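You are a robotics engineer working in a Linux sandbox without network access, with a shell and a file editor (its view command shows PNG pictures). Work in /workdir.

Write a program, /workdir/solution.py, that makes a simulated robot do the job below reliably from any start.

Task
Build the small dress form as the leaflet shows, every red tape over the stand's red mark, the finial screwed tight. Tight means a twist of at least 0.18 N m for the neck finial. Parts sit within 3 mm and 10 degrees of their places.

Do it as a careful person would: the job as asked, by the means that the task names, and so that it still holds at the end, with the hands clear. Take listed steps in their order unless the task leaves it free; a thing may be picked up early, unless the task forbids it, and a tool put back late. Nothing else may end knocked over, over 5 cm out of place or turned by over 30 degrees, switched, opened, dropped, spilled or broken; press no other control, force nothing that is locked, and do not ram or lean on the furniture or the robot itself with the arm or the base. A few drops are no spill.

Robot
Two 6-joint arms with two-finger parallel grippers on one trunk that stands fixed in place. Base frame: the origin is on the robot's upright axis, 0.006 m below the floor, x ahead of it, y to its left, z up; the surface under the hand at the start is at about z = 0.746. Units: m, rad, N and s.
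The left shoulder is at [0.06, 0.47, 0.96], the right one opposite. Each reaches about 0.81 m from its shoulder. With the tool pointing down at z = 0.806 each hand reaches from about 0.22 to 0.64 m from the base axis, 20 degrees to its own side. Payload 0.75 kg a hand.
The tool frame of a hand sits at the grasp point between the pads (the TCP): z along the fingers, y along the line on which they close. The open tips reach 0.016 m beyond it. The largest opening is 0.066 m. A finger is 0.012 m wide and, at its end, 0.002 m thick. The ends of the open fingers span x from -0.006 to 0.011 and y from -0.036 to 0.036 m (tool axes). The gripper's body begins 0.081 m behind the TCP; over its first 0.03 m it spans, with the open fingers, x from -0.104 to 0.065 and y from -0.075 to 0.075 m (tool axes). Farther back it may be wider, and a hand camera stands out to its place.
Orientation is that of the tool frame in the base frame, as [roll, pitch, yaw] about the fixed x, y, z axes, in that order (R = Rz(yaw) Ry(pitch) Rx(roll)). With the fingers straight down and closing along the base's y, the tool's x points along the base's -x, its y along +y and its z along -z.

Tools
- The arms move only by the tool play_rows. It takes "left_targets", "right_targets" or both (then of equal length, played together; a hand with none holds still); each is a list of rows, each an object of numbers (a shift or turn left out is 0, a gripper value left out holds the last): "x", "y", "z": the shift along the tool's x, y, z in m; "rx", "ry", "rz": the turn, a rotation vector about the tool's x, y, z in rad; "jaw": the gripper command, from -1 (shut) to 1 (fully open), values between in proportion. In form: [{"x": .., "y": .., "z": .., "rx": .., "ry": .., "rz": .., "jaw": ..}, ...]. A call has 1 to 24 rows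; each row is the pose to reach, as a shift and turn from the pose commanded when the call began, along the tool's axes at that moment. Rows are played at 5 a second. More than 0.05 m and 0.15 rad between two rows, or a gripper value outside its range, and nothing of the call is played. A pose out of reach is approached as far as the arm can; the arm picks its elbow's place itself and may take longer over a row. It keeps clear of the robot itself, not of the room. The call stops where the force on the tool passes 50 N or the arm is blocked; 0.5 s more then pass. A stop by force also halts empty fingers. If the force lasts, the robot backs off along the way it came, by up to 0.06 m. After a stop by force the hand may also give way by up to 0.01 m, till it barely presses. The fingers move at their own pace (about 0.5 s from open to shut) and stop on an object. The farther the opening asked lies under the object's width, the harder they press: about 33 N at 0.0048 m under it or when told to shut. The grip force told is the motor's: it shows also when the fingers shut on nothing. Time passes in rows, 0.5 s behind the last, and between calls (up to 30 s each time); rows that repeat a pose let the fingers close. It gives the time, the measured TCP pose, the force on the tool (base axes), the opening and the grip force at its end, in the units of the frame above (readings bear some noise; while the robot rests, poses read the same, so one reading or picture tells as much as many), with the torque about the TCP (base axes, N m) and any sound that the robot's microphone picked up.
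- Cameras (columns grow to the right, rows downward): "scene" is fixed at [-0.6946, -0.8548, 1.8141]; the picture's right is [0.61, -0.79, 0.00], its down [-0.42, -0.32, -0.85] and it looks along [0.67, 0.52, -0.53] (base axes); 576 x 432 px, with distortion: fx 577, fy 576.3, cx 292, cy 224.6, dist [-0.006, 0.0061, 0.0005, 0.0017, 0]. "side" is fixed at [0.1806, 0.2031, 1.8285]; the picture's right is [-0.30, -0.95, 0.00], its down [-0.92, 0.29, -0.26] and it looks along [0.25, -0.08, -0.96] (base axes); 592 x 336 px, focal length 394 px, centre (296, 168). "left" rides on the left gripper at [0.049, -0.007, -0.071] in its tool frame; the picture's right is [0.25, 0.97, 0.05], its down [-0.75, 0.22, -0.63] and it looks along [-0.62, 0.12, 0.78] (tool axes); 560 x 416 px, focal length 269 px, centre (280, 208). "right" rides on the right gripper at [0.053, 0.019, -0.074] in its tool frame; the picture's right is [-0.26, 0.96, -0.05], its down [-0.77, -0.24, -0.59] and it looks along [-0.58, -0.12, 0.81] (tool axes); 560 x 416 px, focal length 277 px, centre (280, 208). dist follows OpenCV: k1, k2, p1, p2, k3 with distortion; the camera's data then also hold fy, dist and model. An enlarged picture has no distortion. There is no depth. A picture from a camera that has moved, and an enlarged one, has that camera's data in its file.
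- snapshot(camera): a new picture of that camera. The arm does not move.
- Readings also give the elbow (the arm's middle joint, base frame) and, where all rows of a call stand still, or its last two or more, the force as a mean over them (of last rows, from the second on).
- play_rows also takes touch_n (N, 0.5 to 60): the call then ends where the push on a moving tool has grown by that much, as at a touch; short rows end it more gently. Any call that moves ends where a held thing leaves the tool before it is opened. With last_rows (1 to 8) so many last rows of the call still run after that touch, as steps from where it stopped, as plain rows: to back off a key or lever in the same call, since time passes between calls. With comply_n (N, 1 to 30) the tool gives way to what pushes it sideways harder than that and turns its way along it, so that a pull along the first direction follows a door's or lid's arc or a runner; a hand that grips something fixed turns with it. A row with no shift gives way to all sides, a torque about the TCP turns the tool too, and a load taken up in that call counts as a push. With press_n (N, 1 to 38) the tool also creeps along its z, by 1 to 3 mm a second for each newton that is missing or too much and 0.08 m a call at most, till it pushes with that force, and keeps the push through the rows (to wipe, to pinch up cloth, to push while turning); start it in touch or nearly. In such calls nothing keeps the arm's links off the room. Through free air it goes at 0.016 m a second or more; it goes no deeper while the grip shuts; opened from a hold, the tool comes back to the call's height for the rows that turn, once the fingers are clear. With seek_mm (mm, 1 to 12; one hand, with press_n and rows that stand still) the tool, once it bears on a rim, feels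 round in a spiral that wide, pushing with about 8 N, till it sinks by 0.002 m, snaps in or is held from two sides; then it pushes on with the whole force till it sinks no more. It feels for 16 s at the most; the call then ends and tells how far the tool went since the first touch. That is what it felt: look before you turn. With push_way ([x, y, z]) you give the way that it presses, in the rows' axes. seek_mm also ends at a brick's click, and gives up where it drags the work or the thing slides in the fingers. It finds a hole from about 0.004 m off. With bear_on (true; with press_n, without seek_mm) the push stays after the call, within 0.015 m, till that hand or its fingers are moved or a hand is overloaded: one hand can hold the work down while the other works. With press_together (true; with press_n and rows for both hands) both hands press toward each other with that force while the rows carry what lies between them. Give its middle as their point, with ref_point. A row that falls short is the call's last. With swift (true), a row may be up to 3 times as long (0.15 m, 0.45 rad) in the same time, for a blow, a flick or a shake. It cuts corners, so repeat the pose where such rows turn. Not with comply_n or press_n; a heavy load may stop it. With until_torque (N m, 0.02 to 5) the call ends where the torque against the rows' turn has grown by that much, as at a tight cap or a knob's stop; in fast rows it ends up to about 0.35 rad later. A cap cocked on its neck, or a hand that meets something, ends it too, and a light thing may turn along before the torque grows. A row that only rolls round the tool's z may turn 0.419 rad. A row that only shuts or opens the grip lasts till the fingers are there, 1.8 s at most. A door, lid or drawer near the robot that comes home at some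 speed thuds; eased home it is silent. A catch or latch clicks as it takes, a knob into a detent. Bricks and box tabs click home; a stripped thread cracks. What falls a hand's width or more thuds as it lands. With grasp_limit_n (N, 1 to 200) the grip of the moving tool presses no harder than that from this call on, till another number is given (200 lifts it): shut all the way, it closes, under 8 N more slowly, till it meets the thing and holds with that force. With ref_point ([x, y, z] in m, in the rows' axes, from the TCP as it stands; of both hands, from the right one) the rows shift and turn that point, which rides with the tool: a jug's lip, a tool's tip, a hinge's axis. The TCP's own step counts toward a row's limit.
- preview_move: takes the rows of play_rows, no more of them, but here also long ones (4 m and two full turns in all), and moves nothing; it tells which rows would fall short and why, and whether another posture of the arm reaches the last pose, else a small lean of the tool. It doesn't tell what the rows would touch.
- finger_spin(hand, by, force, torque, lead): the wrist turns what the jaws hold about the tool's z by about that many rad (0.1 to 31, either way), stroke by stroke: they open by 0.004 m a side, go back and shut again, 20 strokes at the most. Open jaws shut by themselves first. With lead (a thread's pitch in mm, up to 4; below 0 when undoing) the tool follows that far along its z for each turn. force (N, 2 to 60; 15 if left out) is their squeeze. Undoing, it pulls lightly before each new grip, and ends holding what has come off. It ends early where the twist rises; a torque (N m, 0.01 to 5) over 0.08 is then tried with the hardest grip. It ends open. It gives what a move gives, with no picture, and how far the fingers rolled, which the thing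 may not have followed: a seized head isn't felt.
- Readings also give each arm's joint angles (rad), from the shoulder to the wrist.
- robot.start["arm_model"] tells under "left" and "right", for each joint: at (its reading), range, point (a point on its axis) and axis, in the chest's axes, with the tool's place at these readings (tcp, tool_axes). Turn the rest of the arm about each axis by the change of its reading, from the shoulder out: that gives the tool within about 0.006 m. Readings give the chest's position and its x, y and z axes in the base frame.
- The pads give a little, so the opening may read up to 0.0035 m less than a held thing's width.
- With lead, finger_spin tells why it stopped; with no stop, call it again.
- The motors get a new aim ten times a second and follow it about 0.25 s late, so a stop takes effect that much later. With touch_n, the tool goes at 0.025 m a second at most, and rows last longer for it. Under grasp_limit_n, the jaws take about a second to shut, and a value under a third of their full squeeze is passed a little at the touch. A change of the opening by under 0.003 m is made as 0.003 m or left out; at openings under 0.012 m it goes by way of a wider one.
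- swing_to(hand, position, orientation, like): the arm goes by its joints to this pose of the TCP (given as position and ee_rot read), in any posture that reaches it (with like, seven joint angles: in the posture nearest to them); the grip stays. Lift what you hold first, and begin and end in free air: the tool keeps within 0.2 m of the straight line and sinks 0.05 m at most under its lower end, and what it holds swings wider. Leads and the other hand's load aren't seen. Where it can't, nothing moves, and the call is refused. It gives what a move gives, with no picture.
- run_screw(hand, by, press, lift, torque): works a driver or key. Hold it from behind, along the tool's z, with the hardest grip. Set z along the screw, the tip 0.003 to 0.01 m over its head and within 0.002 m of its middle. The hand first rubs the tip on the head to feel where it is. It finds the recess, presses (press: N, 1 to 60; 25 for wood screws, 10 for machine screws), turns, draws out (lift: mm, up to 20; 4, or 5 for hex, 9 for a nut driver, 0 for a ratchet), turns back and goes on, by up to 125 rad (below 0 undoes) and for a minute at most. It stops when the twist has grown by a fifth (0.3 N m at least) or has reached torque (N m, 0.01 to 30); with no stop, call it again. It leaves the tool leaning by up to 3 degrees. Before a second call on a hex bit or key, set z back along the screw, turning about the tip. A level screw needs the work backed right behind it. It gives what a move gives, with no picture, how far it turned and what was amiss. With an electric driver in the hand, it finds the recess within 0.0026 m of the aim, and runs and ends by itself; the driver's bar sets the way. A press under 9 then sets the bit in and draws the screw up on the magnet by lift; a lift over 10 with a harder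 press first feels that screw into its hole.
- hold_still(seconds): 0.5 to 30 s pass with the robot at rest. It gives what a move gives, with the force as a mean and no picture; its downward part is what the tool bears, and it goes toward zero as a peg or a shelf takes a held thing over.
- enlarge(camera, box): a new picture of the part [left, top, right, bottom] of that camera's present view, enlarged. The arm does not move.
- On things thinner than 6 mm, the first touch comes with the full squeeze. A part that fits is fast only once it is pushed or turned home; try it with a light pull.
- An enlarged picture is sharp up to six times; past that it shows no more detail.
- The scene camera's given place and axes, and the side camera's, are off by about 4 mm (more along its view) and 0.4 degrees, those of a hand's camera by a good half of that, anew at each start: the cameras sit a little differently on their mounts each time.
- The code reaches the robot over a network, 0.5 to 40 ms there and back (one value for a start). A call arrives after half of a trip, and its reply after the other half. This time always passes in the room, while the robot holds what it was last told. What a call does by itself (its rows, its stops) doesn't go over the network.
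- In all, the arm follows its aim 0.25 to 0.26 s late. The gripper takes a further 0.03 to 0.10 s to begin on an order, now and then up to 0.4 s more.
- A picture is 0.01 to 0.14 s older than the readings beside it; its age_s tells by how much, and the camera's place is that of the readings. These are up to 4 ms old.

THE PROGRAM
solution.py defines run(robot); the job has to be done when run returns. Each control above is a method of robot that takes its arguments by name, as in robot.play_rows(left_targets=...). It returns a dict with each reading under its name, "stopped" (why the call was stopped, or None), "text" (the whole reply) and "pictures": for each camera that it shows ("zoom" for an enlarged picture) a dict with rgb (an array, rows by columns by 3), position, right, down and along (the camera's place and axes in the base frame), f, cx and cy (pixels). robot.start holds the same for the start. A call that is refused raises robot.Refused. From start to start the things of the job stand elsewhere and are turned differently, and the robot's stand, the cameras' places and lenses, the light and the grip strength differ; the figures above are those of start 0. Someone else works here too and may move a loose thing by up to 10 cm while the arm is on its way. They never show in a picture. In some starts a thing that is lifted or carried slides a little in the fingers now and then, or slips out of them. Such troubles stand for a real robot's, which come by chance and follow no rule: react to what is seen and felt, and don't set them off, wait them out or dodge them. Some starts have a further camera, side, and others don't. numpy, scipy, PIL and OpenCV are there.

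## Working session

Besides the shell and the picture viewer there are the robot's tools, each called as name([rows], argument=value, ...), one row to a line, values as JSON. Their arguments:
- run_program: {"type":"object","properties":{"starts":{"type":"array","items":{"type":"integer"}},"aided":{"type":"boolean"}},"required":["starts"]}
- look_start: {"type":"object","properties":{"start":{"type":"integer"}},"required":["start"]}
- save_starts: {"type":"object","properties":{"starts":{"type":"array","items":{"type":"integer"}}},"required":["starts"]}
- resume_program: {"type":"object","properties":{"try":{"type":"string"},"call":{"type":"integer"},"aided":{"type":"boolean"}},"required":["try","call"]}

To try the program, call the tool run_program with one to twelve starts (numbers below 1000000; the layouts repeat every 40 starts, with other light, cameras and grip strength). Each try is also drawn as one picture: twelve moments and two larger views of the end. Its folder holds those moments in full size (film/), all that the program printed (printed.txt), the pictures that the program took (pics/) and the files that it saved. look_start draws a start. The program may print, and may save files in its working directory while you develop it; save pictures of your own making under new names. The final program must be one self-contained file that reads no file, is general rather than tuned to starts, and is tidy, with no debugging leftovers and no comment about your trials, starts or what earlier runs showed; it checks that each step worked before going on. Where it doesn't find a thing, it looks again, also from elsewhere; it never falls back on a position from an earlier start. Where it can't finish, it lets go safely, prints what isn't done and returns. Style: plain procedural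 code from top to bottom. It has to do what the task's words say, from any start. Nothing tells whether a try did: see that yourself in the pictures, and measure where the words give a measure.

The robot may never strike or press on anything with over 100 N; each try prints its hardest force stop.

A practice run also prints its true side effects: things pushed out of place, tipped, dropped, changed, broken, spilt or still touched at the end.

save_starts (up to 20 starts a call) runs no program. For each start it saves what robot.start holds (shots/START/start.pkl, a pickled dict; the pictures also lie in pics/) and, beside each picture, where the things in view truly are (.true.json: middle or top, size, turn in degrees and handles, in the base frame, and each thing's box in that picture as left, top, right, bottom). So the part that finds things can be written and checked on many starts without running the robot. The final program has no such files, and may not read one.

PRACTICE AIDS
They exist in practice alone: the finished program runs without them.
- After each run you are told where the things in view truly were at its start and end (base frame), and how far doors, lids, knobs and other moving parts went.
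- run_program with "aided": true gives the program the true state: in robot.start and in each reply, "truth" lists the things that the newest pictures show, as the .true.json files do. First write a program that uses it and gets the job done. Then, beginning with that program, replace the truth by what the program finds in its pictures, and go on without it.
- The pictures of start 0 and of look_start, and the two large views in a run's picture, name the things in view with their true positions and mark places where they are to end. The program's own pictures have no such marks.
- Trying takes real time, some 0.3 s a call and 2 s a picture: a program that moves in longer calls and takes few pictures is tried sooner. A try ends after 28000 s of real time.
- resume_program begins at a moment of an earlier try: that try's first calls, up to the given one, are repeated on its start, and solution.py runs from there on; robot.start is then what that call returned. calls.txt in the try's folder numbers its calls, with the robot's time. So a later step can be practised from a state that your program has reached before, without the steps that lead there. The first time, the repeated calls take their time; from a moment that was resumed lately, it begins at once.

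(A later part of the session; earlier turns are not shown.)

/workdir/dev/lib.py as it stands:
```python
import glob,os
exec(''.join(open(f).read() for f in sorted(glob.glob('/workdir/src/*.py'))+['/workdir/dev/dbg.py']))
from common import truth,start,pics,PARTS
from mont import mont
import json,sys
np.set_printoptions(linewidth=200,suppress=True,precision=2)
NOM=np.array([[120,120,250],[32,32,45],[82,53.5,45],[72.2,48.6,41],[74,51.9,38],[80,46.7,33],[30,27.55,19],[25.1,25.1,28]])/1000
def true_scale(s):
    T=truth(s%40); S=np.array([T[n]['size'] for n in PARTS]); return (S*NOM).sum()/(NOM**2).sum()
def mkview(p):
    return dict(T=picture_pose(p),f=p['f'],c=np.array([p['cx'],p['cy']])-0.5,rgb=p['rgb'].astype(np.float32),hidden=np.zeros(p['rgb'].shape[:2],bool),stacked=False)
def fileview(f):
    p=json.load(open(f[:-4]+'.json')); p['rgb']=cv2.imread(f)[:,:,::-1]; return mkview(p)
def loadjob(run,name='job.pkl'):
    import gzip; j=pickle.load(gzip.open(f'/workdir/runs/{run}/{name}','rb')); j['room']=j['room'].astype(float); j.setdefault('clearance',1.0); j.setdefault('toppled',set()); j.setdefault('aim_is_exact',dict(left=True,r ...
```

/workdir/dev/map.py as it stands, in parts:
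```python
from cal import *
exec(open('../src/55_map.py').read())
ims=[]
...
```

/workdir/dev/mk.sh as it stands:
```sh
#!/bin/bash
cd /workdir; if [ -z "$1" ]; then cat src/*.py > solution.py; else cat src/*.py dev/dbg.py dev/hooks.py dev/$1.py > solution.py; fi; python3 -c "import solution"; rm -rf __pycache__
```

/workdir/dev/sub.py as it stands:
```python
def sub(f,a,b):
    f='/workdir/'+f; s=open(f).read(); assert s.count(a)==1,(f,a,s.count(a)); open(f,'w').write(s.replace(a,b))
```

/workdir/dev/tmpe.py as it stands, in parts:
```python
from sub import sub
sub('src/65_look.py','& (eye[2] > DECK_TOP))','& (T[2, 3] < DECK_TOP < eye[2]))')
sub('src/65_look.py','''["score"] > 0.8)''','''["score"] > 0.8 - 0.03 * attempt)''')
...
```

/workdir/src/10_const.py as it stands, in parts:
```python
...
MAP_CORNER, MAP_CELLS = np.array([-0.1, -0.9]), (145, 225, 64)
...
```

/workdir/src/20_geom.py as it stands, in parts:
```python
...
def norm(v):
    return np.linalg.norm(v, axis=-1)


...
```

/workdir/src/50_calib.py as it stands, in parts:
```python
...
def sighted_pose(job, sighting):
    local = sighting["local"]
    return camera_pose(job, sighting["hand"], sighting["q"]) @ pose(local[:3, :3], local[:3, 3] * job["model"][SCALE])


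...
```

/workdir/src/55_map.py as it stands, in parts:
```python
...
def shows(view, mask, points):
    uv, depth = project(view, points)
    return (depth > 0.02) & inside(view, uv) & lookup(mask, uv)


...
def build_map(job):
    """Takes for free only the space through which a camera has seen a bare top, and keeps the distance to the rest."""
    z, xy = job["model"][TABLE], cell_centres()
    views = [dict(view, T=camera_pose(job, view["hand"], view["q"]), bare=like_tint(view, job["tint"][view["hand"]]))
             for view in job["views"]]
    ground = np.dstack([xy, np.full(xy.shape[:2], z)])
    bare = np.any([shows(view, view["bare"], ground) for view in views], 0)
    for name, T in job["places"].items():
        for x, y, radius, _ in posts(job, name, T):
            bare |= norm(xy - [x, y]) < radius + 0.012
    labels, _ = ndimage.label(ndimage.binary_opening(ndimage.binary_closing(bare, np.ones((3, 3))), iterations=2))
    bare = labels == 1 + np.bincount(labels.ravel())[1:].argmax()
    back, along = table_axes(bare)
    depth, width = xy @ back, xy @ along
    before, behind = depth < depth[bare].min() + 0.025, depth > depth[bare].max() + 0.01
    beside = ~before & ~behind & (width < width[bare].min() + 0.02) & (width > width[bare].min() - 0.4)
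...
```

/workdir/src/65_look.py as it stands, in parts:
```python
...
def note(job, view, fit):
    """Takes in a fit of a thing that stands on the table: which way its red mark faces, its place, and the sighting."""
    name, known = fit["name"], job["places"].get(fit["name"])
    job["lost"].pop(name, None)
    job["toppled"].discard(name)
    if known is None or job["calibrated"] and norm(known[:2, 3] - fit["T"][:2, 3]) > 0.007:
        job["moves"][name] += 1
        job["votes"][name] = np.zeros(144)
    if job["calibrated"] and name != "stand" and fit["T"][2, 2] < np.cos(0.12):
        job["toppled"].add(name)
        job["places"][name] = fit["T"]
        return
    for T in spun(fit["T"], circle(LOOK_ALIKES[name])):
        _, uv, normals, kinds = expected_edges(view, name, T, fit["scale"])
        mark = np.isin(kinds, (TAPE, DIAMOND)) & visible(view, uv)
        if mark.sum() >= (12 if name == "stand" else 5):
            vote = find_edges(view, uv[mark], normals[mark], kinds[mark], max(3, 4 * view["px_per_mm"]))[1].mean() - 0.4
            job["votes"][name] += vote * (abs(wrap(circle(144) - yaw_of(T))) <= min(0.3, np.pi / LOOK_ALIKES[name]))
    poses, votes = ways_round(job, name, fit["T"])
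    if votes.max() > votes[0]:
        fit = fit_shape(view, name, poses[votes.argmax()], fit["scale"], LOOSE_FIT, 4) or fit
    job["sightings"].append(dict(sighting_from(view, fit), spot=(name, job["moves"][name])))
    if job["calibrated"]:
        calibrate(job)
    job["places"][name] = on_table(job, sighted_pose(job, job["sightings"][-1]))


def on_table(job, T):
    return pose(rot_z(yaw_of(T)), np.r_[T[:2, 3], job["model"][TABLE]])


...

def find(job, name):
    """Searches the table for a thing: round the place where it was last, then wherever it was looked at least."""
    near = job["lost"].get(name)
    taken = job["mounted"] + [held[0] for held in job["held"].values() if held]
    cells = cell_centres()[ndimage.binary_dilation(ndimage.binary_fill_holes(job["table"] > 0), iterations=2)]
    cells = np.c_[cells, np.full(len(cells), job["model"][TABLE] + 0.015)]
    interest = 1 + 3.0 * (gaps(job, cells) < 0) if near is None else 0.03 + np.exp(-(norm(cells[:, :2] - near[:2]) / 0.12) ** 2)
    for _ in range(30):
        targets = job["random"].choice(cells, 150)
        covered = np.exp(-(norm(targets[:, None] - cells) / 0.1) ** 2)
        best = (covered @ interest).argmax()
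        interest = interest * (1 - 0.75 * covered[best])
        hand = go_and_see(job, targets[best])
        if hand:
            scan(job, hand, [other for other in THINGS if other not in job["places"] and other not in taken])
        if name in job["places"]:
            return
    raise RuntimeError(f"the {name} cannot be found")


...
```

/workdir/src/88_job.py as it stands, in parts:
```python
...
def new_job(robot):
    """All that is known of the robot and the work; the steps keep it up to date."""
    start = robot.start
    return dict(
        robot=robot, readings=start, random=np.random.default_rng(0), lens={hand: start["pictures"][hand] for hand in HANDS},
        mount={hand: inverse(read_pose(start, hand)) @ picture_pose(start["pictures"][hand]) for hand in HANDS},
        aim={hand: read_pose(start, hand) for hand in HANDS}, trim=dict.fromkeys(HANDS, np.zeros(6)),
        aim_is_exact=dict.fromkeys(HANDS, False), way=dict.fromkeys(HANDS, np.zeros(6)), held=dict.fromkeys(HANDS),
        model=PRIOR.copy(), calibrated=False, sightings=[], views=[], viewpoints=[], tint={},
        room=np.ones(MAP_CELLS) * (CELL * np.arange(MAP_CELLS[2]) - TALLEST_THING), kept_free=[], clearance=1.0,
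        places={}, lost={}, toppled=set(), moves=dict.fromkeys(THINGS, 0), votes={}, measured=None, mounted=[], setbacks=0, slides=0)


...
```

```bash
cd /workdir; cat > dev/q.py <<'E'
import sys; sys.path.insert(0,'/workdir/dev')
from sub import sub
sub('src/65_look.py','''    job["places"][name] = on_table(job, sighted_pose(job, job["sightings"][-1]))
''','''    job["places"][name] = sighted_pose(job, job["sightings"][-1])
    job["places"].update({other: on_table(job, T) for other, T in job["places"].items() if other not in job["toppled"]})
''')
sub('src/65_look.py','''        if name in job["places"]:
            return
    raise''','''        if name in job["places"]:
            return build_map(job)
    raise''')
sub('src/65_look.py','''            find(job, name)
            build_map(job)
''','''            find(job, name)
''')
sub('src/55_map.py','''    bare = np.any([shows(view, view["bare"], ground) for view in views], 0)
''','''    bare = np.any([shows(view, view["bare"], ground) for view in views] + [job["table"] > 0], 0)
''')
sub('src/88_job.py','''kept_free=[], clearance=1.0,
        places={},''','''table=np.zeros(MAP_CELLS[:2]),
        kept_free=[], clearance=1.0, places={},''')
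E
python3 dev/q.py; dev/mk.sh t10
```

```text
(no output)
```

run_program(starts=[46,47,44,51,52,54,55,56,57,59,60,61], aided=true)

```text
start 46: the program ran to its end; ended at 1002 s after 705 calls; force stops 0; side effects: none; picture: runs/043_start46/film.png
truly, at the start (base frame, m): dress form stand middle [0.384, 0.273, 0.877], turned 62.0 degrees; turned column middle [0.563, 0.415, 0.77], turned 63.0 degrees; hip block middle [0.361, 0.005, 0.77], turned -8.0 degrees; waist block middle [0.389, 0.462, 0.768], turned -17.0 degrees; bust block middle [0.512, 0.182, 0.767], turned 57.0 degrees; shoulder block middle [0.484, 0.466, 0.764], turned -157.0 degrees; neck block middle [0.33, -0.151, 0.757], turned 122.0 degrees; neck finial middle [0.293, 0.122, 0.762], turned -2.0 degrees; grey thread cone middle [0.36, 0.64, 0.809], turned 29.0 degrees; dress form leaflet middle [0.709, 0.471, 0.89], turned -95.0 degrees; floss box middle [0.238, -0.328, 0.756], turned -22.0 degrees; needle box middle [0.406, -0.372, 0.754], turned 53.0 degrees
truly, at the end (base frame, m): dress form stand middle [0.36, 0.192, 0.877], turned 61.0 degrees; turned column middle [0.36, 0.192, 0.791], turned -87.0 degrees; hip block middle [0.358, 0.193, 0.838], turned 60.0 degrees; waist block middle [0.359, 0.192, 0.883], turned 60.0 degrees; bust block middle [0.362, 0.19, 0.924], turned 60.0 degrees; shoulder block middle [0.36, 0.192, 0.961], turned 60.0 degrees; neck block middle [0.36, 0.192, 0.988], turned 59.0 degrees; neck finial middle [0.36, 0.192, 1.012], turned 155.0 degrees; grey thread cone middle [0.36, 0.64, 0.809], turned 29.0 degrees; pink mailer left inner wall middle [0.314, -0.465, 0.748], turned to 0.0 degrees (shut 90.0, open 0.0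); pink mailer left wall top middle [0.311, -0.502, 0.748], turned to 0.0 degrees (shut 90.0, open 0.0); pink mailer left outer wall middle [0.307, -0.54, 0.748], turned to -0.0 degrees (shut 90.0, open 0.0); floss box middle [0.238, -0.328, 0.756], turned -22.0 degrees; needle box middle [0.406, -0.372, 0.754], turned 53.0 degrees; pink mailer left back ear middle [0.398, -0.56, 0.748], turned to 0.0 degrees (shut 90.0, open 0.0)
truly, parts that move: pink mailer left inner wall turns from 90 (shut) to 0 (open) degrees: 0 at the start, 0 to 0 on the way, 0 at the end; pink mailer left back ear turns from 90 (shut) to 0 (open) degrees: 0 at the start, 0 to 0 on the way, 0 at the end; pink mailer left wall top turns from 90 (shut) to 0 (open) degrees: 0 at the start, 0 to 0 on the way, 0 at the end; pink mailer left front ear turns from 90 (shut) to 0 (open) degrees: -0 at the start, -0 to -0 on the way, -0 at the end; pink mailer left outer wall turns from 90 (shut) to 0 (open) degrees: -0 at the start, -0 to -0 on the way, -0 at the end; pink mailer left lid wing turns from 90 (shut) to 0 (open) degrees: 0 at the start, 0 to 0 on the way, 0 at the end
The dress form is built and its finial is tight.

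start 47: the program ran to its end; ended at 1193 s after 739 calls; force stops 1, the hardest at 50 N; side effects: none; picture: runs/043_start47/film.png
truly, at the start (base frame, m): dress form stand middle [0.516, 0.022, 0.86], turned 177.0 degrees; turned column middle [0.459, -0.392, 0.756], turned 178.0 degrees; hip block middle [0.318, 0.042, 0.756], turned 67.0 degrees; waist block middle [0.411, 0.345, 0.753], turned -157.0 degrees; bust block middle [0.387, -0.296, 0.752], turned -175.0 degrees; shoulder block middle [0.361, -0.181, 0.749], turned -166.0 degrees; neck block middle [0.402, 0.233, 0.742], turned -44.0 degrees; neck finial middle [0.541, -0.176, 0.747], turned 8.0 degrees; dress form leaflet middle [0.72, 0.16, 0.865], turned -100.0 degrees
truly, at the end (base frame, m): dress form stand middle [0.438, 0.155, 0.86], turned 177.0 degrees; turned column middle [0.439, 0.155, 0.776], turned 172.0 degrees; hip block middle [0.438, 0.152, 0.822], turned 177.0 degrees; waist block middle [0.438, 0.154, 0.866], turned 176.0 degrees; bust block middle [0.438, 0.158, 0.906], turned 175.0 degrees; shoulder block middle [0.438, 0.155, 0.943], turned 175.0 degrees; neck block middle [0.438, 0.155, 0.969], turned 176.0 degrees; neck finial middle [0.438, 0.155, 0.993], turned -104.0 degrees; needle box middle [0.272, -0.594, 0.74], turned -38.0 degrees
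truly, parts that move: pink mailer left inner wall turns from 90 (shut) to 0 (open) degrees: 0 at the start, 0 to 0 on the way, 0 at the end; pink mailer left wall top turns from 90 (shut) to 0 (open) degrees: 0 at the start, 0 to 0 on the way, 0 at the end; pink mailer left back ear turns from 90 (shut) to 0 (open) degrees: 0 at the start, 0 to 0 on the way, 0 at the end; pink mailer left lid wing turns from 90 (shut) to 0 (open) degrees: 0 at the start, 0 to 0 on the way, 0 at the end; pink mailer left outer wall turns from 90 (shut) to 0 (open) degrees: -0 at the start, -0 to -0 on the way, -0 at the end
setback: the bust has slid too far in the fingers
setback: the bust has slid too far in the fingers
setback: the finial is not where it should be
The dress form is built and its finial is tight.

start 44: the program ran to its end; ended at 1147 s after 729 calls; force stops 0; side effects: none; picture: runs/043_start44/film.png
truly, at the start (base frame, m): dress form stand middle [0.471, 0.075, 0.869], turned -31.0 degrees; turned column middle [0.571, -0.189, 0.761], turned -60.0 degrees; hip block middle [0.295, -0.232, 0.761], turned -5.0 degrees; waist block middle [0.611, 0.283, 0.759], turned -101.0 degrees; bust block middle [0.539, 0.277, 0.757], turned 95.0 degrees; shoulder block middle [0.559, -0.068, 0.755], turned 79.0 degrees; neck block middle [0.436, -0.125, 0.747], turned 148.0 degrees; neck finial middle [0.386, 0.272, 0.752], turned 171.0 degrees
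truly, at the end (base frame, m): dress form stand middle [0.407, 0.115, 0.869], turned -19.0 degrees; turned column middle [0.408, 0.116, 0.782], turned -107.0 degrees; hip block middle [0.408, 0.117, 0.83], turned -20.0 degrees; waist block middle [0.407, 0.116, 0.875], turned -18.0 degrees; bust block middle [0.406, 0.112, 0.917], turned -19.0 degrees; shoulder block middle [0.407, 0.115, 0.954], turned -20.0 degrees; neck block middle [0.407, 0.115, 0.982], turned -20.0 degrees; neck finial middle [0.407, 0.115, 1.006], turned -58.0 degrees; floss box middle [0.262, -0.453, 0.746], turned 28.0 degrees; needle box middle [0.399, -0.481, 0.745], turned -15.0 degrees; pink mailer left inner wall middle [0.33, -0.59, 0.739], turned to 0.0 degrees (shut 90.0, open 0.0)
truly, parts that move: pink mailer left inner wall turns from 90 (shut) to 0 (open) degrees: 0 at the start, 0 to 0 on the way, 0 at the end; pink mailer left wall top turns from 90 (shut) to 0 (open) degrees: 0 at the start, 0 to 0 on the way, 0 at the end; pink mailer left front ear turns from 90 (shut) to 0 (open) degrees: -0 at the start, -0 to -0 on the way, -0 at the end; pink mailer left back ear turns from 90 (shut) to 0 (open) degrees: 0 at the start, 0 to 0 on the way, 0 at the end; pink mailer left lid wing turns from 90 (shut) to 0 (open) degrees: 0 at the start, 0 to 0 on the way, 0 at the end; pink mailer left outer wall turns from 90 (shut) to 0 (open) degrees: -0 at the start, -0 to -0 on the way, -0 at the end
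setback: the column is not where it should be
The dress form is built and its finial is tight.

start 51: the program ran to its end; ended at 1595 s after 1132 calls; force stops 0; side effects: none; picture: runs/043_start51/film.png
truly, at the start (base frame, m): dress form stand middle [0.409, 0.05, 0.864], turned -95.0 degrees; turned column middle [0.293, 0.053, 0.767], turned 0.0 degrees; hip block middle [0.412, -0.246, 0.767], turned -18.0 degrees; waist block middle [0.421, 0.231, 0.765], turned 41.0 degrees; bust block middle [0.22, -0.299, 0.764], turned 119.0 degrees; shoulder block middle [0.256, 0.387, 0.761], turned -91.0 degrees; neck block middle [0.332, -0.063, 0.755], turned 147.0 degrees; neck finial middle [0.201, 0.013, 0.759], turned 16.0 degrees; black thread cone middle [0.627, -0.326, 0.802], turned 117.0 degrees; dress form leaflet middle [0.619, 0.241, 0.872], turned -92.0 degrees; needle box middle [0.314, -0.553, 0.754], turned 11.0 degrees; floss box middle [0.198, -0.518, 0.755], turned -43.0 degrees
truly, at the end (base frame, m): dress form stand middle [0.401, 0.1, 0.864], turned -116.0 degrees; turned column middle [0.402, 0.099, 0.786], turned 60.0 degrees; hip block middle [0.403, 0.099, 0.828], turned -118.0 degrees; waist block middle [0.402, 0.1, 0.869], turned -117.0 degrees; bust block middle [0.399, 0.101, 0.906], turned -116.0 degrees; shoulder block middle [0.401, 0.1, 0.94], turned -117.0 degrees; neck block middle [0.402, 0.1, 0.964], turned -117.0 degrees; neck finial middle [0.401, 0.1, 0.986], turned 8.0 degrees; floss box middle [0.198, -0.518, 0.755], turned -43.0 degrees; needle box middle [0.314, -0.553, 0.754], turned 11.0 degrees
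truly, parts that move: pink mailer left inner wall turns from 90 (shut) to 0 (open) degrees: 0 at the start, 0 to 0 on the way, 0 at the end; pink mailer left wall top turns from 90 (shut) to 0 (open) degrees: 0 at the start, 0 to 0 on the way, 0 at the end; pink mailer left outer wall turns from 90 (shut) to 0 (open) degrees: -0 at the start, -0 to -0 on the way, -0 at the end; pink mailer left front ear turns from 90 (shut) to 0 (open) degrees: -0 at the start, -0 to -0 on the way, -0 at the end; pink mailer left back ear turns from 90 (shut) to 0 (open) degrees: 0 at the start, 0 to 0 on the way, 0 at the end
setback: the column is not where it should be
setback: the bust sticks on the rod
setback: the rod's square is not found
setback: the rod's square is not found
The dress form is built and its finial is tight.

start 52: the program ran to its end; ended at 1003 s after 687 calls; force stops 0; side effects: none; picture: runs/043_start52/film.png
truly, at the start (base frame, m): dress form stand middle [0.423, -0.038, 0.866], turned -106.0 degrees; turned column middle [0.323, 0.011, 0.764], turned 97.0 degrees; hip block middle [0.346, -0.278, 0.764], turned -148.0 degrees; waist block middle [0.478, 0.188, 0.762], turned 12.0 degrees; bust block middle [0.462, 0.313, 0.761], turned -8.0 degrees; shoulder block middle [0.352, -0.407, 0.758], turned 56.0 degrees; neck block middle [0.556, -0.153, 0.751], turned 11.0 degrees; neck finial middle [0.495, 0.071, 0.756], turned 164.0 degrees
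truly, at the end (base frame, m): dress form stand middle [0.387, -0.087, 0.866], turned -108.0 degrees; turned column middle [0.388, -0.087, 0.784], turned 111.0 degrees; hip block middle [0.389, -0.087, 0.829], turned -109.0 degrees; waist block middle [0.388, -0.087, 0.871], turned -109.0 degrees; bust block middle [0.385, -0.086, 0.91], turned -108.0 degrees; shoulder block middle [0.387, -0.087, 0.945], turned -109.0 degrees; neck block middle [0.387, -0.087, 0.971], turned -109.0 degrees; neck finial middle [0.387, -0.087, 0.994], turned 23.0 degrees; black thread cone middle [0.422, -0.579, 0.806], turned 153.0 degrees; needle box middle [0.301, -0.658, 0.76], turned -4.0 degrees
The dress form is built and its finial is tight.

start 54: the program ran to its end; ended at 958 s after 642 calls; force stops 0; side effects: none; picture: runs/043_start54/film.png
truly, at the start (base frame, m): dress form stand middle [0.364, -0.032, 0.874], turned 3.0 degrees; turned column middle [0.506, -0.124, 0.765], turned 49.0 degrees; hip block middle [0.48, 0.051, 0.765], turned -98.0 degrees; waist block middle [0.415, -0.233, 0.763], turned 95.0 degrees; bust block middle [0.452, 0.141, 0.761], turned -167.0 degrees; shoulder block middle [0.244, -0.343, 0.758], turned -13.0 degrees; neck block middle [0.501, -0.283, 0.751], turned 113.0 degrees; neck finial middle [0.244, -0.162, 0.756], turned -61.0 degrees; dress form leaflet middle [0.664, 0.159, 0.877], turned -95.0 degrees
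truly, at the end (base frame, m): dress form stand middle [0.335, -0.056, 0.874], turned 2.0 degrees; turned column middle [0.336, -0.056, 0.786], turned 124.0 degrees; hip block middle [0.335, -0.054, 0.834], turned 1.0 degrees; waist block middle [0.335, -0.055, 0.88], turned 1.0 degrees; bust block middle [0.335, -0.059, 0.923], turned 1.0 degrees; shoulder block middle [0.336, -0.056, 0.961], turned 1.0 degrees; neck block middle [0.335, -0.056, 0.988], turned 0.0 degrees; neck finial middle [0.335, -0.056, 1.014], turned 151.0 degrees; needle box middle [0.349, -0.62, 0.748], turned 13.0 degrees
truly, parts that move: pink mailer left inner wall turns from 90 (shut) to 0 (open) degrees: 0 at the start, 0 to 0 on the way, 0 at the end
setback: the finial is not where it should be
The dress form is built and its finial is tight.

start 55: the program ran to its end; ended at 1062 s after 692 calls; force stops 0; side effects: none; picture: runs/043_start55/film.png
truly, at the start (base frame, m): dress form stand middle [0.504, 0.107, 0.864], turned -119.0 degrees; turned column middle [0.521, -0.071, 0.763], turned 142.0 degrees; hip block middle [0.33, 0.035, 0.763], turned 0.0 degrees; waist block middle [0.538, 0.328, 0.761], turned -19.0 degrees; bust block middle [0.297, -0.18, 0.759], turned 59.0 degrees; shoulder block middle [0.374, 0.198, 0.757], turned 141.0 degrees; neck block middle [0.327, 0.342, 0.75], turned 158.0 degrees; neck finial middle [0.292, -0.018, 0.755], turned 174.0 degrees; grey thread cone middle [0.516, 0.482, 0.803], turned 136.0 degrees; dress form leaflet middle [0.734, 0.314, 0.876], turned -95.0 degrees; pencil cup middle [0.662, -0.13, 0.788], turned -132.0 degrees; floss box middle [0.258, -0.419, 0.764], turned -12.0 degrees
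truly, at the end (base frame, m): dress form stand middle [0.412, -0.104, 0.864], turned -108.0 degrees; turned column middle [0.412, -0.104, 0.783], turned 153.0 degrees; hip block middle [0.414, -0.105, 0.827], turned -109.0 degrees; waist block middle [0.412, -0.104, 0.869], turned -108.0 degrees; bust block middle [0.409, -0.103, 0.908], turned -110.0 degrees; shoulder block middle [0.411, -0.104, 0.943], turned -109.0 degrees; neck block middle [0.412, -0.104, 0.969], turned -109.0 degrees; neck finial middle [0.412, -0.104, 0.992], turned 34.0 degrees; floss box middle [0.258, -0.419, 0.764], turned -12.0 degrees; needle box middle [0.382, -0.468, 0.748], turned 141.0 degrees; pink mailer left inner wall middle [0.313, -0.588, 0.742], turned to 0.0 degrees (shut 90.0, open 0.0); grey thread cone middle [0.516, 0.482, 0.803], turned 136.0 degrees
truly, parts that move: pink mailer left inner wall turns from 90 (shut) to 0 (open) degrees: 0 at the start, 0 to 0 on the way, 0 at the end; pink mailer left wall top turns from 90 (shut) to 0 (open) degrees: 0 at the start, 0 to 0 on the way, 0 at the end; pink mailer left front ear turns from 90 (shut) to 0 (open) degrees: -0 at the start, -0 to -0 on the way, -0 at the end; pink mailer left outer wall turns from 90 (shut) to 0 (open) degrees: -0 at the start, -0 to -0 on the way, -0 at the end; pink mailer left back ear turns from 90 (shut) to 0 (open) degrees: 0 at the start, 0 to 0 on the way, 0 at the end; pink mailer left lid wing turns from 90 (shut) to 0 (open) degrees: 0 at the start, 0 to 0 on the way, 0 at the end
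setback: the bust is not where it should be
The dress form is built and its finial is tight.

start 56: the program ran to its end; ended at 1007 s after 634 calls; force stops 0; side effects: none; picture: runs/043_start56/film.png
truly, at the start (base frame, m): dress form stand middle [0.385, 0.005, 0.861], turned -166.0 degrees; turned column middle [0.386, -0.303, 0.755], turned -137.0 degrees; hip block middle [0.477, 0.162, 0.755], turned -166.0 degrees; waist block middle [0.576, -0.266, 0.753], turned -22.0 degrees; bust block middle [0.601, 0.246, 0.752], turned 0.0 degrees; shoulder block middle [0.57, -0.122, 0.749], turned -38.0 degrees; neck block middle [0.302, -0.204, 0.742], turned 115.0 degrees; neck finial middle [0.577, 0.153, 0.746], turned -135.0 degrees; dress form leaflet middle [0.747, 0.216, 0.856], turned -97.0 degrees; black thread cone middle [0.728, -0.097, 0.791], turned -120.0 degrees
truly, at the end (base frame, m): dress form stand middle [0.377, 0.07, 0.861], turned -169.0 degrees; turned column middle [0.378, 0.07, 0.776], turned -172.0 degrees; hip block middle [0.378, 0.067, 0.822], turned -170.0 degrees; waist block middle [0.378, 0.069, 0.867], turned -171.0 degrees; bust block middle [0.377, 0.072, 0.908], turned -169.0 degrees; shoulder block middle [0.378, 0.07, 0.944], turned -172.0 degrees; neck block middle [0.378, 0.07, 0.971], turned -170.0 degrees; neck finial middle [0.377, 0.07, 0.995], turned -123.0 degrees; floss box middle [0.288, -0.529, 0.741], turned -36.0 degrees
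truly, parts that move: pink mailer left inner wall turns from 90 (shut) to 0 (open) degrees: 0 at the start, 0 to 0 on the way, 0 at the end; pink mailer left wall top turns from 90 (shut) to 0 (open) degrees: 0 at the start, 0 to 0 on the way, 0 at the end; pink mailer left outer wall turns from 90 (shut) to 0 (open) degrees: -0 at the start, -0 to -0 on the way, -0 at the end; pink mailer left back ear turns from 90 (shut) to 0 (open) degrees: 0 at the start, 0 to 0 on the way, 0 at the end
The dress form is built and its finial is tight.

start 57: the program ran to its end; ended at 1154 s after 769 calls; force stops 0; side effects: none; picture: runs/043_start57/film.png
truly, at the start (base frame, m): dress form stand middle [0.382, 0.007, 0.871], turned 26.0 degrees; turned column middle [0.488, -0.102, 0.761], turned 58.0 degrees; hip block middle [0.502, -0.201, 0.761], turned 9.0 degrees; waist block middle [0.528, 0.12, 0.759], turned -98.0 degrees; bust block middle [0.258, -0.262, 0.757], turned -82.0 degrees; shoulder block middle [0.314, 0.276, 0.755], turned -76.0 degrees; neck block middle [0.361, -0.183, 0.747], turned 78.0 degrees; neck finial middle [0.272, -0.132, 0.752], turned 0.0 degrees; grey thread cone middle [0.569, -0.368, 0.797], turned -171.0 degrees; dress form leaflet middle [0.687, 0.198, 0.876], turned -97.0 degrees; needle box middle [0.327, -0.636, 0.745], turned 38.0 degrees; pencil cup middle [0.671, -0.208, 0.784], turned -167.0 degrees; floss box middle [0.201, -0.622, 0.745], turned -63.0 degrees
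truly, at the end (base frame, m): dress form stand middle [0.337, 0.059, 0.871], turned 25.0 degrees; turned column middle [0.337, 0.06, 0.783], turned 143.0 degrees; hip block middle [0.335, 0.062, 0.831], turned 24.0 degrees; waist block middle [0.337, 0.06, 0.877], turned 25.0 degrees; bust block middle [0.338, 0.056, 0.92], turned 24.0 degrees; shoulder block middle [0.337, 0.059, 0.958], turned 24.0 degrees; neck block middle [0.336, 0.059, 0.986], turned 24.0 degrees; neck finial middle [0.337, 0.059, 1.012], turned -98.0 degrees; floss box middle [0.201, -0.622, 0.745], turned -63.0 degrees
setback: the waist is not where it should be
The dress form is built and its finial is tight.

start 59: the program ran to its end; ended at 978 s after 658 calls; force stops 0; side effects: none; picture: runs/043_start59/film.png
truly, at the start (base frame, m): dress form stand middle [0.382, 0.086, 0.855], turned 172.0 degrees; turned column middle [0.511, -0.048, 0.759], turned -34.0 degrees; hip block middle [0.386, -0.262, 0.759], turned 65.0 degrees; waist block middle [0.447, 0.353, 0.757], turned 38.0 degrees; bust block middle [0.404, 0.247, 0.755], turned 144.0 degrees; shoulder block middle [0.623, -0.091, 0.753], turned -89.0 degrees; neck block middle [0.362, -0.075, 0.746], turned 30.0 degrees; neck finial middle [0.226, 0.162, 0.751], turned 83.0 degrees; dress form leaflet middle [0.635, 0.254, 0.878], turned -99.0 degrees
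truly, at the end (base frame, m): dress form stand middle [0.39, 0.092, 0.855], turned 168.0 degrees; turned column middle [0.39, 0.092, 0.777], turned 30.0 degrees; hip block middle [0.389, 0.09, 0.82], turned 167.0 degrees; waist block middle [0.39, 0.091, 0.86], turned 167.0 degrees; bust block middle [0.39, 0.094, 0.898], turned 167.0 degrees; shoulder block middle [0.39, 0.092, 0.931], turned 167.0 degrees; neck block middle [0.39, 0.092, 0.956], turned 166.0 degrees; neck finial middle [0.39, 0.092, 0.978], turned 30.0 degrees; floss box middle [0.246, -0.511, 0.746], turned 3.0 degrees
truly, parts that move: pink mailer left inner wall turns from 90 (shut) to 0 (open) degrees: 0 at the start, 0 to 0 on the way, 0 at the end; pink mailer left wall top turns from 90 (shut) to 0 (open) degrees: 0 at the start, 0 to 0 on the way, 0 at the end
The dress form is built and its finial is tight.

start 60: the program ran to its end; ended at 1516 s after 1175 calls; force stops 0; side effects: none; picture: runs/043_start60/film.png
truly, at the start (base frame, m): dress form stand middle [0.459, -0.012, 0.857], turned 136.0 degrees; turned column middle [0.619, -0.091, 0.762], turned -1.0 degrees; hip block middle [0.298, 0.411, 0.762], turned -154.0 degrees; waist block middle [0.459, 0.303, 0.76], turned 39.0 degrees; bust block middle [0.488, -0.153, 0.759], turned 108.0 degrees; shoulder block middle [0.358, -0.22, 0.757], turned 91.0 degrees; neck block middle [0.392, -0.116, 0.75], turned -40.0 degrees; neck finial middle [0.309, 0.211, 0.754], turned -132.0 degrees; dress form leaflet middle [0.654, 0.306, 0.884], turned -85.0 degrees; pencil cup middle [0.758, -0.197, 0.789], turned 105.0 degrees; floss box middle [0.341, -0.537, 0.782], turned 95.0 degrees
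truly, at the end (base frame, m): dress form stand middle [0.398, 0.048, 0.857], turned 102.0 degrees; turned column middle [0.399, 0.048, 0.781], turned -15.0 degrees; hip block middle [0.396, 0.048, 0.823], turned 102.0 degrees; waist block middle [0.397, 0.048, 0.863], turned 100.0 degrees; bust block middle [0.401, 0.048, 0.899], turned 99.0 degrees; shoulder block middle [0.398, 0.048, 0.932], turned 99.0 degrees; neck block middle [0.398, 0.048, 0.956], turned 98.0 degrees; neck finial middle [0.398, 0.048, 0.978], turned -167.0 degrees
truly, parts that move: pink mailer left inner wall turns from 90 (shut) to 0 (open) degrees: 0 at the start, 0 to 0 on the way, 0 at the end; pink mailer left wall top turns from 90 (shut) to 0 (open) degrees: 0 at the start, 0 to 0 on the way, 0 at the end
Not done: the finial is not screwed down tight. Still to be fitted: finial.

start 61: the program ran to its end; ended at 975 s after 667 calls; force stops 0; side effects: none; picture: runs/043_start61/film.png
truly, at the start (base frame, m): dress form stand middle [0.492, 0.055, 0.877], turned -91.0 degrees; turned column middle [0.293, -0.246, 0.769], turned -27.0 degrees; hip block middle [0.507, -0.303, 0.769], turned 31.0 degrees; waist block middle [0.425, -0.052, 0.767], turned -102.0 degrees; bust block middle [0.398, 0.196, 0.766], turned 169.0 degrees; shoulder block middle [0.452, 0.31, 0.763], turned 69.0 degrees; neck block middle [0.584, -0.124, 0.756], turned 161.0 degrees; neck finial middle [0.515, 0.32, 0.76], turned -124.0 degrees; dress form leaflet middle [0.713, 0.246, 0.88], turned -95.0 degrees; black thread cone middle [0.494, -0.482, 0.808], turned 55.0 degrees
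truly, at the end (base frame, m): dress form stand middle [0.366, 0.07, 0.877], turned -92.0 degrees; turned column middle [0.367, 0.07, 0.79], turned -84.0 degrees; hip block middle [0.369, 0.07, 0.837], turned -92.0 degrees; waist block middle [0.368, 0.07, 0.882], turned -93.0 degrees; bust block middle [0.364, 0.07, 0.924], turned -93.0 degrees; shoulder block middle [0.366, 0.07, 0.961], turned -93.0 degrees; neck block middle [0.367, 0.07, 0.988], turned -94.0 degrees; neck finial middle [0.366, 0.07, 1.013], turned -105.0 degrees; floss box middle [0.294, -0.502, 0.754], turned -177.0 degrees; needle box middle [0.384, -0.536, 0.753], turned 58.0 degrees; black thread cone middle [0.494, -0.482, 0.808], turned 55.0 degrees
truly, parts that move: pink mailer left inner wall turns from 90 (shut) to 0 (open) degrees: 0 at the start, 0 to 0 on the way, 0 at the end; pink mailer left wall top turns from 90 (shut) to 0 (open) degrees: 0 at the start, 0 to 0 on the way, 0 at the end
The dress form is built and its finial is tight.
```

```bash
cd /workdir; grep -E "STROKE|HOLD|AT TIP finial|ODD" runs/043_start60/log.txt | cut -c1-200; echo; grep -A36 "> take .* bust" runs/043_start47/log.txt | tail -48 | grep -v " look " | cut -c1-150
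```

```text
  AT TIP finial left true miss [-0.05  0.97] yaw -0.0
  AT TIP finial left true miss [ 2.98 -1.04] yaw -0.0
  AT TIP finial left true miss [-0.05 -1.03] yaw -0.0
  STROKE 519 2.99 above 6.6 free 0.035 felt [0] 0.0217 z 19.8 [0.36, 0.05, 0.984] 112.0 148.0
  STROKE 529 2.99 above 6.1 free 0.035 felt [-6] 0.022 z 21.0 [0.362, 0.048, 0.984] -61.0 145.0
  STROKE 538 2.99 above 5.8 free 0.035 felt [-2] 0.022 z 21.5 [0.363, 0.047, 0.983] 127.0 145.0
  STROKE 547 2.99 above 5.3 free 0.035 felt [-1] 0.022 z 21.2 [0.363, 0.047, 0.983] -44.0 144.0
  STROKE 554 2.99 above 4.8 free 0.035 felt [-2] 0.0217 z 21.7 [0.364, 0.047, 0.983] 146.0 143.0
  STROKE 565 2.98 above 4.2 free 0.0325 felt [-3] 0.0217 z 20.9 [0.364, 0.046, 0.982] -26.0 142.0
  STROKE 573 2.99 above 3.5 free 0.03 felt [-3] 0.022 z 21.8 [0.364, 0.046, 0.982] 160.0 142.0
  STROKE 580 2.98 above 3.3 free 0.025 felt [-2] 0.022 z 20.9 [0.365, 0.046, 0.981] -10.0 140.0
  STROKE 588 2.99 above 2.8 free 0.02 felt [-3] 0.0217 z 21.8 [0.365, 0.046, 0.981] 179.0 139.0
  STROKE 614 2.98 above 2.4 free 0.015 felt [-6  0 -1  1  0  2  0  1  2 -4  1  4  0  6 -2  0] 0.0217 z 22.2 [0.365, 0.045, 0.98] 6.0 138.0
  STROKE 639 2.99 above 1.9 free 0.02 felt [ 0  1  2  0  4  0 -2 -3  2  3 -4  1 -1  0 -1] 0.022 z 20.9 [0.366, 0.044, 0.98] -169.0 136.0
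  STROKE 662 2.98 above 1.7 free 0.02 felt [ 2 -1 -2  1 -2  4  2 -1  1  0  2  0 -2  2 -1] 0.022 z 21.5 [0.367, 0.043, 0.98] 19.0 136.0
  STROKE 686 2.99 above 1.0 free 0.02 felt [ 0 -3  3  3  2  1 -5  1  0  5  0 -2  4 -1  0  3] 0.022 z 20.3 [0.367, 0.043, 0.979] -151.0 135.0
  STROKE 711 2.99 above 0.7 free 0.02 felt [-6  0  2  0  2 -1  2  3  0  0  3  0  1  1  2] 0.0217 z 21.0 [0.368, 0.041, 0.979] 38.0 135.0
  STROKE 747 2.97 above 0.1 free 0.02 felt [ 5  2  9  8 12 12 15 14 17 16 19 16 14 21 14 13] 0.022 z 21.8 [0.368, 0.043, 0.978] -133.0 122.0
  HOLD True [-5.0, -6.3, 16.4] [  5.05 -32.6   14.77] [3. 6. 0.] 0
  STROKE 785 1.04 above -0.3 free 0.02 felt [18 24 23 23 22 23 24 19 15 13 10  2  9  6  9 17] 0.0217 z 21.5 [0.372, 0.05, 0.978] -137.0 123.0
  ODD 818 play_rows {'stopped': 'stopped in row 2 (left hand): the held thing left the tool; the commanded pose is now the measured one', 'stopped in row 2 (left hand)': 'the held thing left the tool;
  STROKE 819 1.35 above -0.2 free 0.02 felt [16 23 19 19 20 16  4  6  4 11 11  7  9 10 -2 29] 0.0 z 22.0 [0.386, 0.041, 0.98] -151.0 110.0
  STROKE 854 1.29 above -0.3 free 0.03 felt [10 10 16 13 15  6  7 10 20 12 11 13 18 18 16 16] 0.0217 z 21.7 [0.394, 0.05, 0.978] 144.0 46.0
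  STROKE 907 2.33 above -0.2 free 0.03 felt [16 16 10 10 10 12  7 10 12 10 12 13 10 12 19 15] 0.022 z 21.3 [0.397, 0.05, 0.978] 16.0 -80.0
  STROKE 982 2.99 above -0.1 free 0.03 felt [12  4  5  8  3 10 10 10  5  4  7 16  9  8  1  9] 0.0217 z 21.3 [0.398, 0.048, 0.978] -134.0 131.0
  STROKE 1052 2.98 above -0.2 free 0.03 felt [13 13 -2 -3 -3 11  3 10  8  6  6 10 10 15 10  3] 0.0217 z 22.5 [0.397, 0.048, 0.978] 81.0 -13.0
  STROKE 1120 2.98 above -0.3 free 0.035 felt [ 4  5  5 16  8 11  8  8  2 16 16 11 10  6  5  8] 0.022 z 22.6 [0.397, 0.047, 0.978] -76.0 -169.0
  STROKE 1162 1.73 above -0.1 free 0.04 felt [ 0 10 13 13 13 10 16 16 12 10 10 15  2 16 15 13] 0.0217 z 23.0 [0.396, 0.047, 0.978] -169.0 100.0

  in hand 318 bust 0.19 1.0 opening 0.0469 NONE
 SETBACK 319 the bust has slid too far in the fingers
 > thread_on left call 319 t 558 cpu 55
  in hand 322 bust 0.2 1.0 opening 0.0469 NONE
  > set_down left call 323 t 560 cpu 55
   STOPOVER [276.    28.   733.55] slant 0.0
   in hand 326 bust 0.29 1.0 opening 0.0469 NONE
   ODD 328 play_rows {'stopped': 'stopped in row 11 (left hand): the force on the tool passed its limit at 50 N (the readings are from after the stop)
 SETBACK 333 the bust has slid too far in the fingers
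 > take left bust call 333 t 580 cpu 57
  in hand 341 bust 0.86 1.0 opening 0.0658 moved [ 0.6  0.1 -0.2 -0.4 -0.   1. ] err [-1.  -2.1  0.8  0.9  0. ]
  in hand 344 bust 0.83 1.0 opening 0.0513 moved [-0.3  0.1 -0.3  0.   0.   0. ] err [-1.1 -2.3  0.6  1.3  0. ]
 > thread_on left call 344 t 591 cpu 58
  in hand 348 bust 0.72 1.0 opening 0.0513 moved [ 0.1 -0.3 -0.2  0.  -0.  -0. ] err [-0.3 -2.4  1.1  0.8  1. ]
  in hand 351 bust 0.67 1.0 opening 0.0513 moved [-0.   0.1  0.3 -0.  -0.  -0. ] err [-0.4 -2.4  0.7  1.1  0. ]
  AT TIP bust left true miss [-0.23 -0.02] yaw 1.1
  lower 93 (tip-8) lag 1.9 [ 0.13 -0.64] [0.0, -1.0, 1.8]
  lower 75 (tip-26) lag 1.5 [ 0.93 -0.42] [-1.8, 0.9, 2.5]
  lower 56 (tip-45) lag 1.4 [ 0.77 -0.39] [-1.5, 0.8, 2.8]
  lower 16 (tip-85) lag 3.1 [ 1.04 -0.28] [-4.0, 3.1, 4.5]
  lower -4 (tip-105) lag 4.6 [ 1.45 -0.48] [-5.3, 4.6, 7.9]
 > take right shoulder call 366 t 621 cpu 60
  in hand 378 shoulder 0.93 1.0 opening 0.066 moved [ 0.1  0.1  0.1 -0.  -0.2  0. ] err [-2.  -1.4  1.5 -0.7  0. ]
  in hand 381 shoulder 0.92 1.0 opening 0.0442 moved [-0.1 -0.1  0.1 -0.1 -0.  -0. ] err [-2.2 -1.4  0.6 -0.2  0. ]
 > set_down right call 381 t 651 cpu 61
  STOPOVER [332.   -28.   733.53] slant 0.0
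  in hand 383 shoulder 0.92 1.0 opening 0.0442 moved [ 0.2  0.   0.2 -0.   0.  -0. ] err [-1.2 -1.3  1.  -0.1  1. ]
 STAND [436.81 152.73] 176.2833
 > take left shoulder call 399 t 693 cpu 64
  in hand 407 shoulder 0.94 1.0 opening 0.066 moved [ 0.3 -0.   0.  -0.   0.1 -0. ] err [-1.5 -2.2  1.5 -0.3  0. ]
  in hand 410 shoulder 0.95 1.0 opening 0.0442 moved [ 0.2 -0.2  0.1 -0.1 -0.  -0. ] err [-1.  -1.6  1.   0.1  0. ]
 > thread_on left call 410 t 706 cpu 64
  in hand 414 shoulder 0.92 1.0 opening 0.0415 moved [ 1.7  0.  -5.8 -3.4 -1.8  1. ] err [-0.3 -2.2  1.2 -0.3  4. ]
  in hand 417 shoulder 0.9 1.0 opening 0.0415 moved [-0.4 -0.1  0.  -0.  -0.  -0. ] err [-0.6 -1.9  1.2  0.2  0. ]
  AT TIP shoulder left true miss [-0.09  0.5 ] yaw 1.2
  lower 54 (tip-8) lag -0.7 [ 0.02 -1.11] [-0.3, -0.1, 1.2]
  lower 36 (tip-26) lag 0.5 [-0.51 -0.2 ] [0.5, -0.4, 1.9]
```

```bash
cd /workdir/dev; grep -B6 -A14 "in hand 318" ../runs/043_start47/log.txt | cut -c1-150; python3 replay.py 043_start47:315,318,322,326 2>&1 | tail -3; sed -n '/^def search_shapes/,/^$/p' ../src/40_edges.py
```

```text
 > take left bust call 305 t 534 cpu 53
  look 308 left bust True 0.89 1.0 off [ 0.1 -0.1 -0.7 -0.  -0.1  0.1] err [-1.5 -2.4  0.3 -0.2  0. ]
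  in hand 311 bust 0.84 1.0 opening 0.0658 moved [-0.1  0.1 -0.2 -0.4  0.   0.9] err [-1.5 -2.3  0.7  0.7  0. ]
  in hand 314 bust 0.28 0.85 opening 0.0469 NONE
 > thread_on left call 314 t 547 cpu 54
  look 317 right stand True 0.89 0.82 off [-0.2  1.4 -0.4  0.1 -0.   0.2] err [-0.5 -0.7  0.8  0.3  0. ]
  in hand 318 bust 0.19 1.0 opening 0.0469 NONE
 SETBACK 319 the bust has slid too far in the fingers
 > thread_on left call 319 t 558 cpu 55
  look 321 right stand True 0.9 0.82 off [-0.2  1.4 -0.4  0.1 -0.   0.2] err [-0.5 -0.7  0.8  0.3  0. ]
  in hand 322 bust 0.2 1.0 opening 0.0469 NONE
  > set_down left call 323 t 560 cpu 55
   STOPOVER [276.    28.   733.55] slant 0.0
   in hand 326 bust 0.29 1.0 opening 0.0469 NONE
   ODD 328 play_rows {'stopped': 'stopped in row 11 (left hand): the force on the tool passed its limit at 50 N (the readings are from after the stop)
   look 333 left bust True 0.91 0.72 off [ 3.3  2.2 -0.2 -0.1  0.1 -2.1] err [-1.5 -2.4  0.7  0.2  0. ]
 SETBACK 333 the bust has slid too far in the fingers
 > take left bust call 333 t 580 cpu 57
  look 335 left bust True 0.88 1.0 off [-0.1  0.  -0.  -0.1  0.  -0.3] err [-1.6 -2.4  0.9 -0.1  0. ]
  in hand 341 bust 0.86 1.0 opening 0.0658 moved [ 0.6  0.1 -0.2 -0.4 -0.   1. ] err [-1.  -2.1  0.8  0.9  0. ]
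  in hand 344 bust 0.83 1.0 opening 0.0513 moved [-0.3  0.1 -0.3  0.   0.   0. ] err [-1.1 -2.3  0.6  1.3  0. ]
    job,R=_C[run]; a,j=R[n]; job=dict(job,**j); job['robot']=Pic(run,n); LAST.clear()
                       ~^^^
KeyError: 315
def search_shapes(view, guesses, scale, radius, zooms=(1.0,)):
    """Slides each guess (name, pose) over the picture by up to `radius`. Gives (score, name, pose), the best first."""
    eye, distance = view["T"][:3, 3], project(view, guesses[0][1][:3, 3])[1]
    cell = max(0.0009, min(MESH[name]["radius"] for name, _ in guesses) / 30)
    shrink = max(1.0, cell * view["f"] / distance)
    reach = int(radius * view["f"] / distance / shrink) + 1
    maps = edge_responses(view, shrink, 2 * reach + 1)
    windows = np.lib.stride_tricks.sliding_window_view(maps, (2 * reach + 1,) * 2, axis=(1, 2))
    results = []
    for name, T in guesses:
        _, uv, normals, kinds = expected_edges(view, name, T, scale)
        uv, normals = uv[kinds != TAPE], normals[kinds != TAPE]
        way = np.rint(np.arctan2(normals[:, 1], normals[:, 0]) * 8 / np.pi).astype(int) % 8
        middle = carry(T, UP * min(MESH[name]["height"] / 2, 0.02))
        centre, depth = project(view, middle)
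        best = (0, name, T)
        for zoom in zooms if len(uv) > 15 else ():
            at = np.rint((centre + (uv - centre) * zoom + 0.5) / shrink - 0.5).astype(int) + reach + 1
            at = np.clip(at, 0, np.array(windows.shape[2:0:-1]) - 1)
            _, score, _, where = cv2.minMaxLoc(windows[way, at[:, 1], at[:, 0]].mean(0))
            if score > best[0]:
                ray = np.r_[(centre + (np.array(where) - reach) * shrink - view["c"]) / view["f"], 1]
                best = (score, name, shifted(T, eye + view["T"][:3, :3] @ ray * depth / zoom - middle))
        results.append(best)
    return sorted(results, key=lambda r: -r[0])
```

View /workdir/dev/m.png

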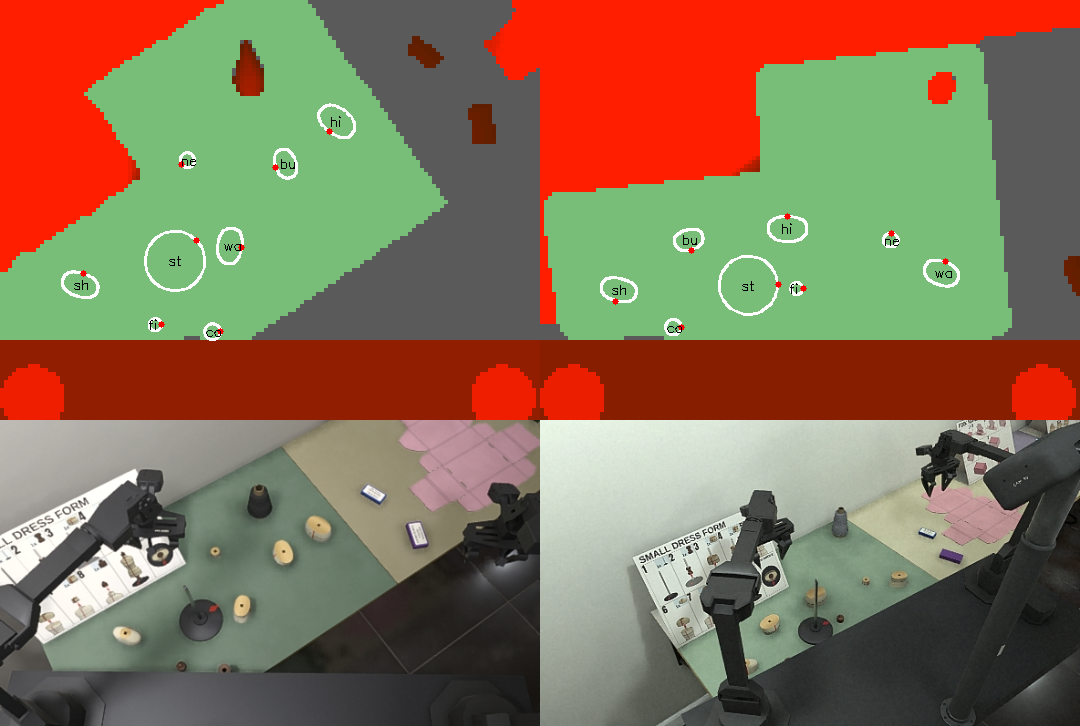

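```bash
cd /workdir/dev; python3 replay.py 043_start47:311,314,318,326 2>&1 | tail -3; cat ../runs/0{30,31,35,42,43}*/log.txt | grep "in hand" | python3 -c "
import sys,re,numpy as np
for l in sys.stdin:
    m=re.search(r'moved \[(.*?)\]',l)
    if m:
        v=np.array(m[1].split(),float)
        if np.linalg.norm(v[:3])>4.5 and 'column' not in l: print(l.split()[3],l.split()[4],v)
"
```

```text
hip 0.96 [ 0.5 -0.4 -4.5  0.1  0.1  0.1]
hip 0.74 [-2.4  7.2 -1.7  2.8 -0.4 -2.6]
hip 0.84 [ 0.1  0.1 -4.9  2.1  1.  -0.3]
hip 0.96 [-0.1  0.1 -6.7  2.2 -0.8 -1. ]
hip 0.63 [-1.5 -0.7 -4.4 -0.   2.1 -0.4]
waist 0.83 [-6.1 -2.9 -4.1 -3.2  3.  -1.3]
waist 0.7 [-4.5 -1.1  1.2 -0.   2.   0.8]
shoulder 0.79 [-1.9 -0.  -5.9 -2.3  1.9  0.6]
shoulder 0.87 [ 1.9 -1.6 -5.3  0.  -8.2  1.4]
waist 0.84 [-0.1 -4.1 -4.1 -3.4  1.8  0.3]
hip 0.8 [-0.9 -0.3 -4.4  0.8 -0.4  1.1]
hip 0.79 [ 0.3 -0.  -4.5 -0.5 -1.3  0.1]
waist 0.98 [-0.6  1.  -5.8  4.1 -0.4 -0.5]
shoulder 0.92 [ 1.7  0.  -5.8 -3.4 -1.8  1. ]
waist 0.83 [-3.9 -0.8 -2.8  0.4  4.2  0.7]
```

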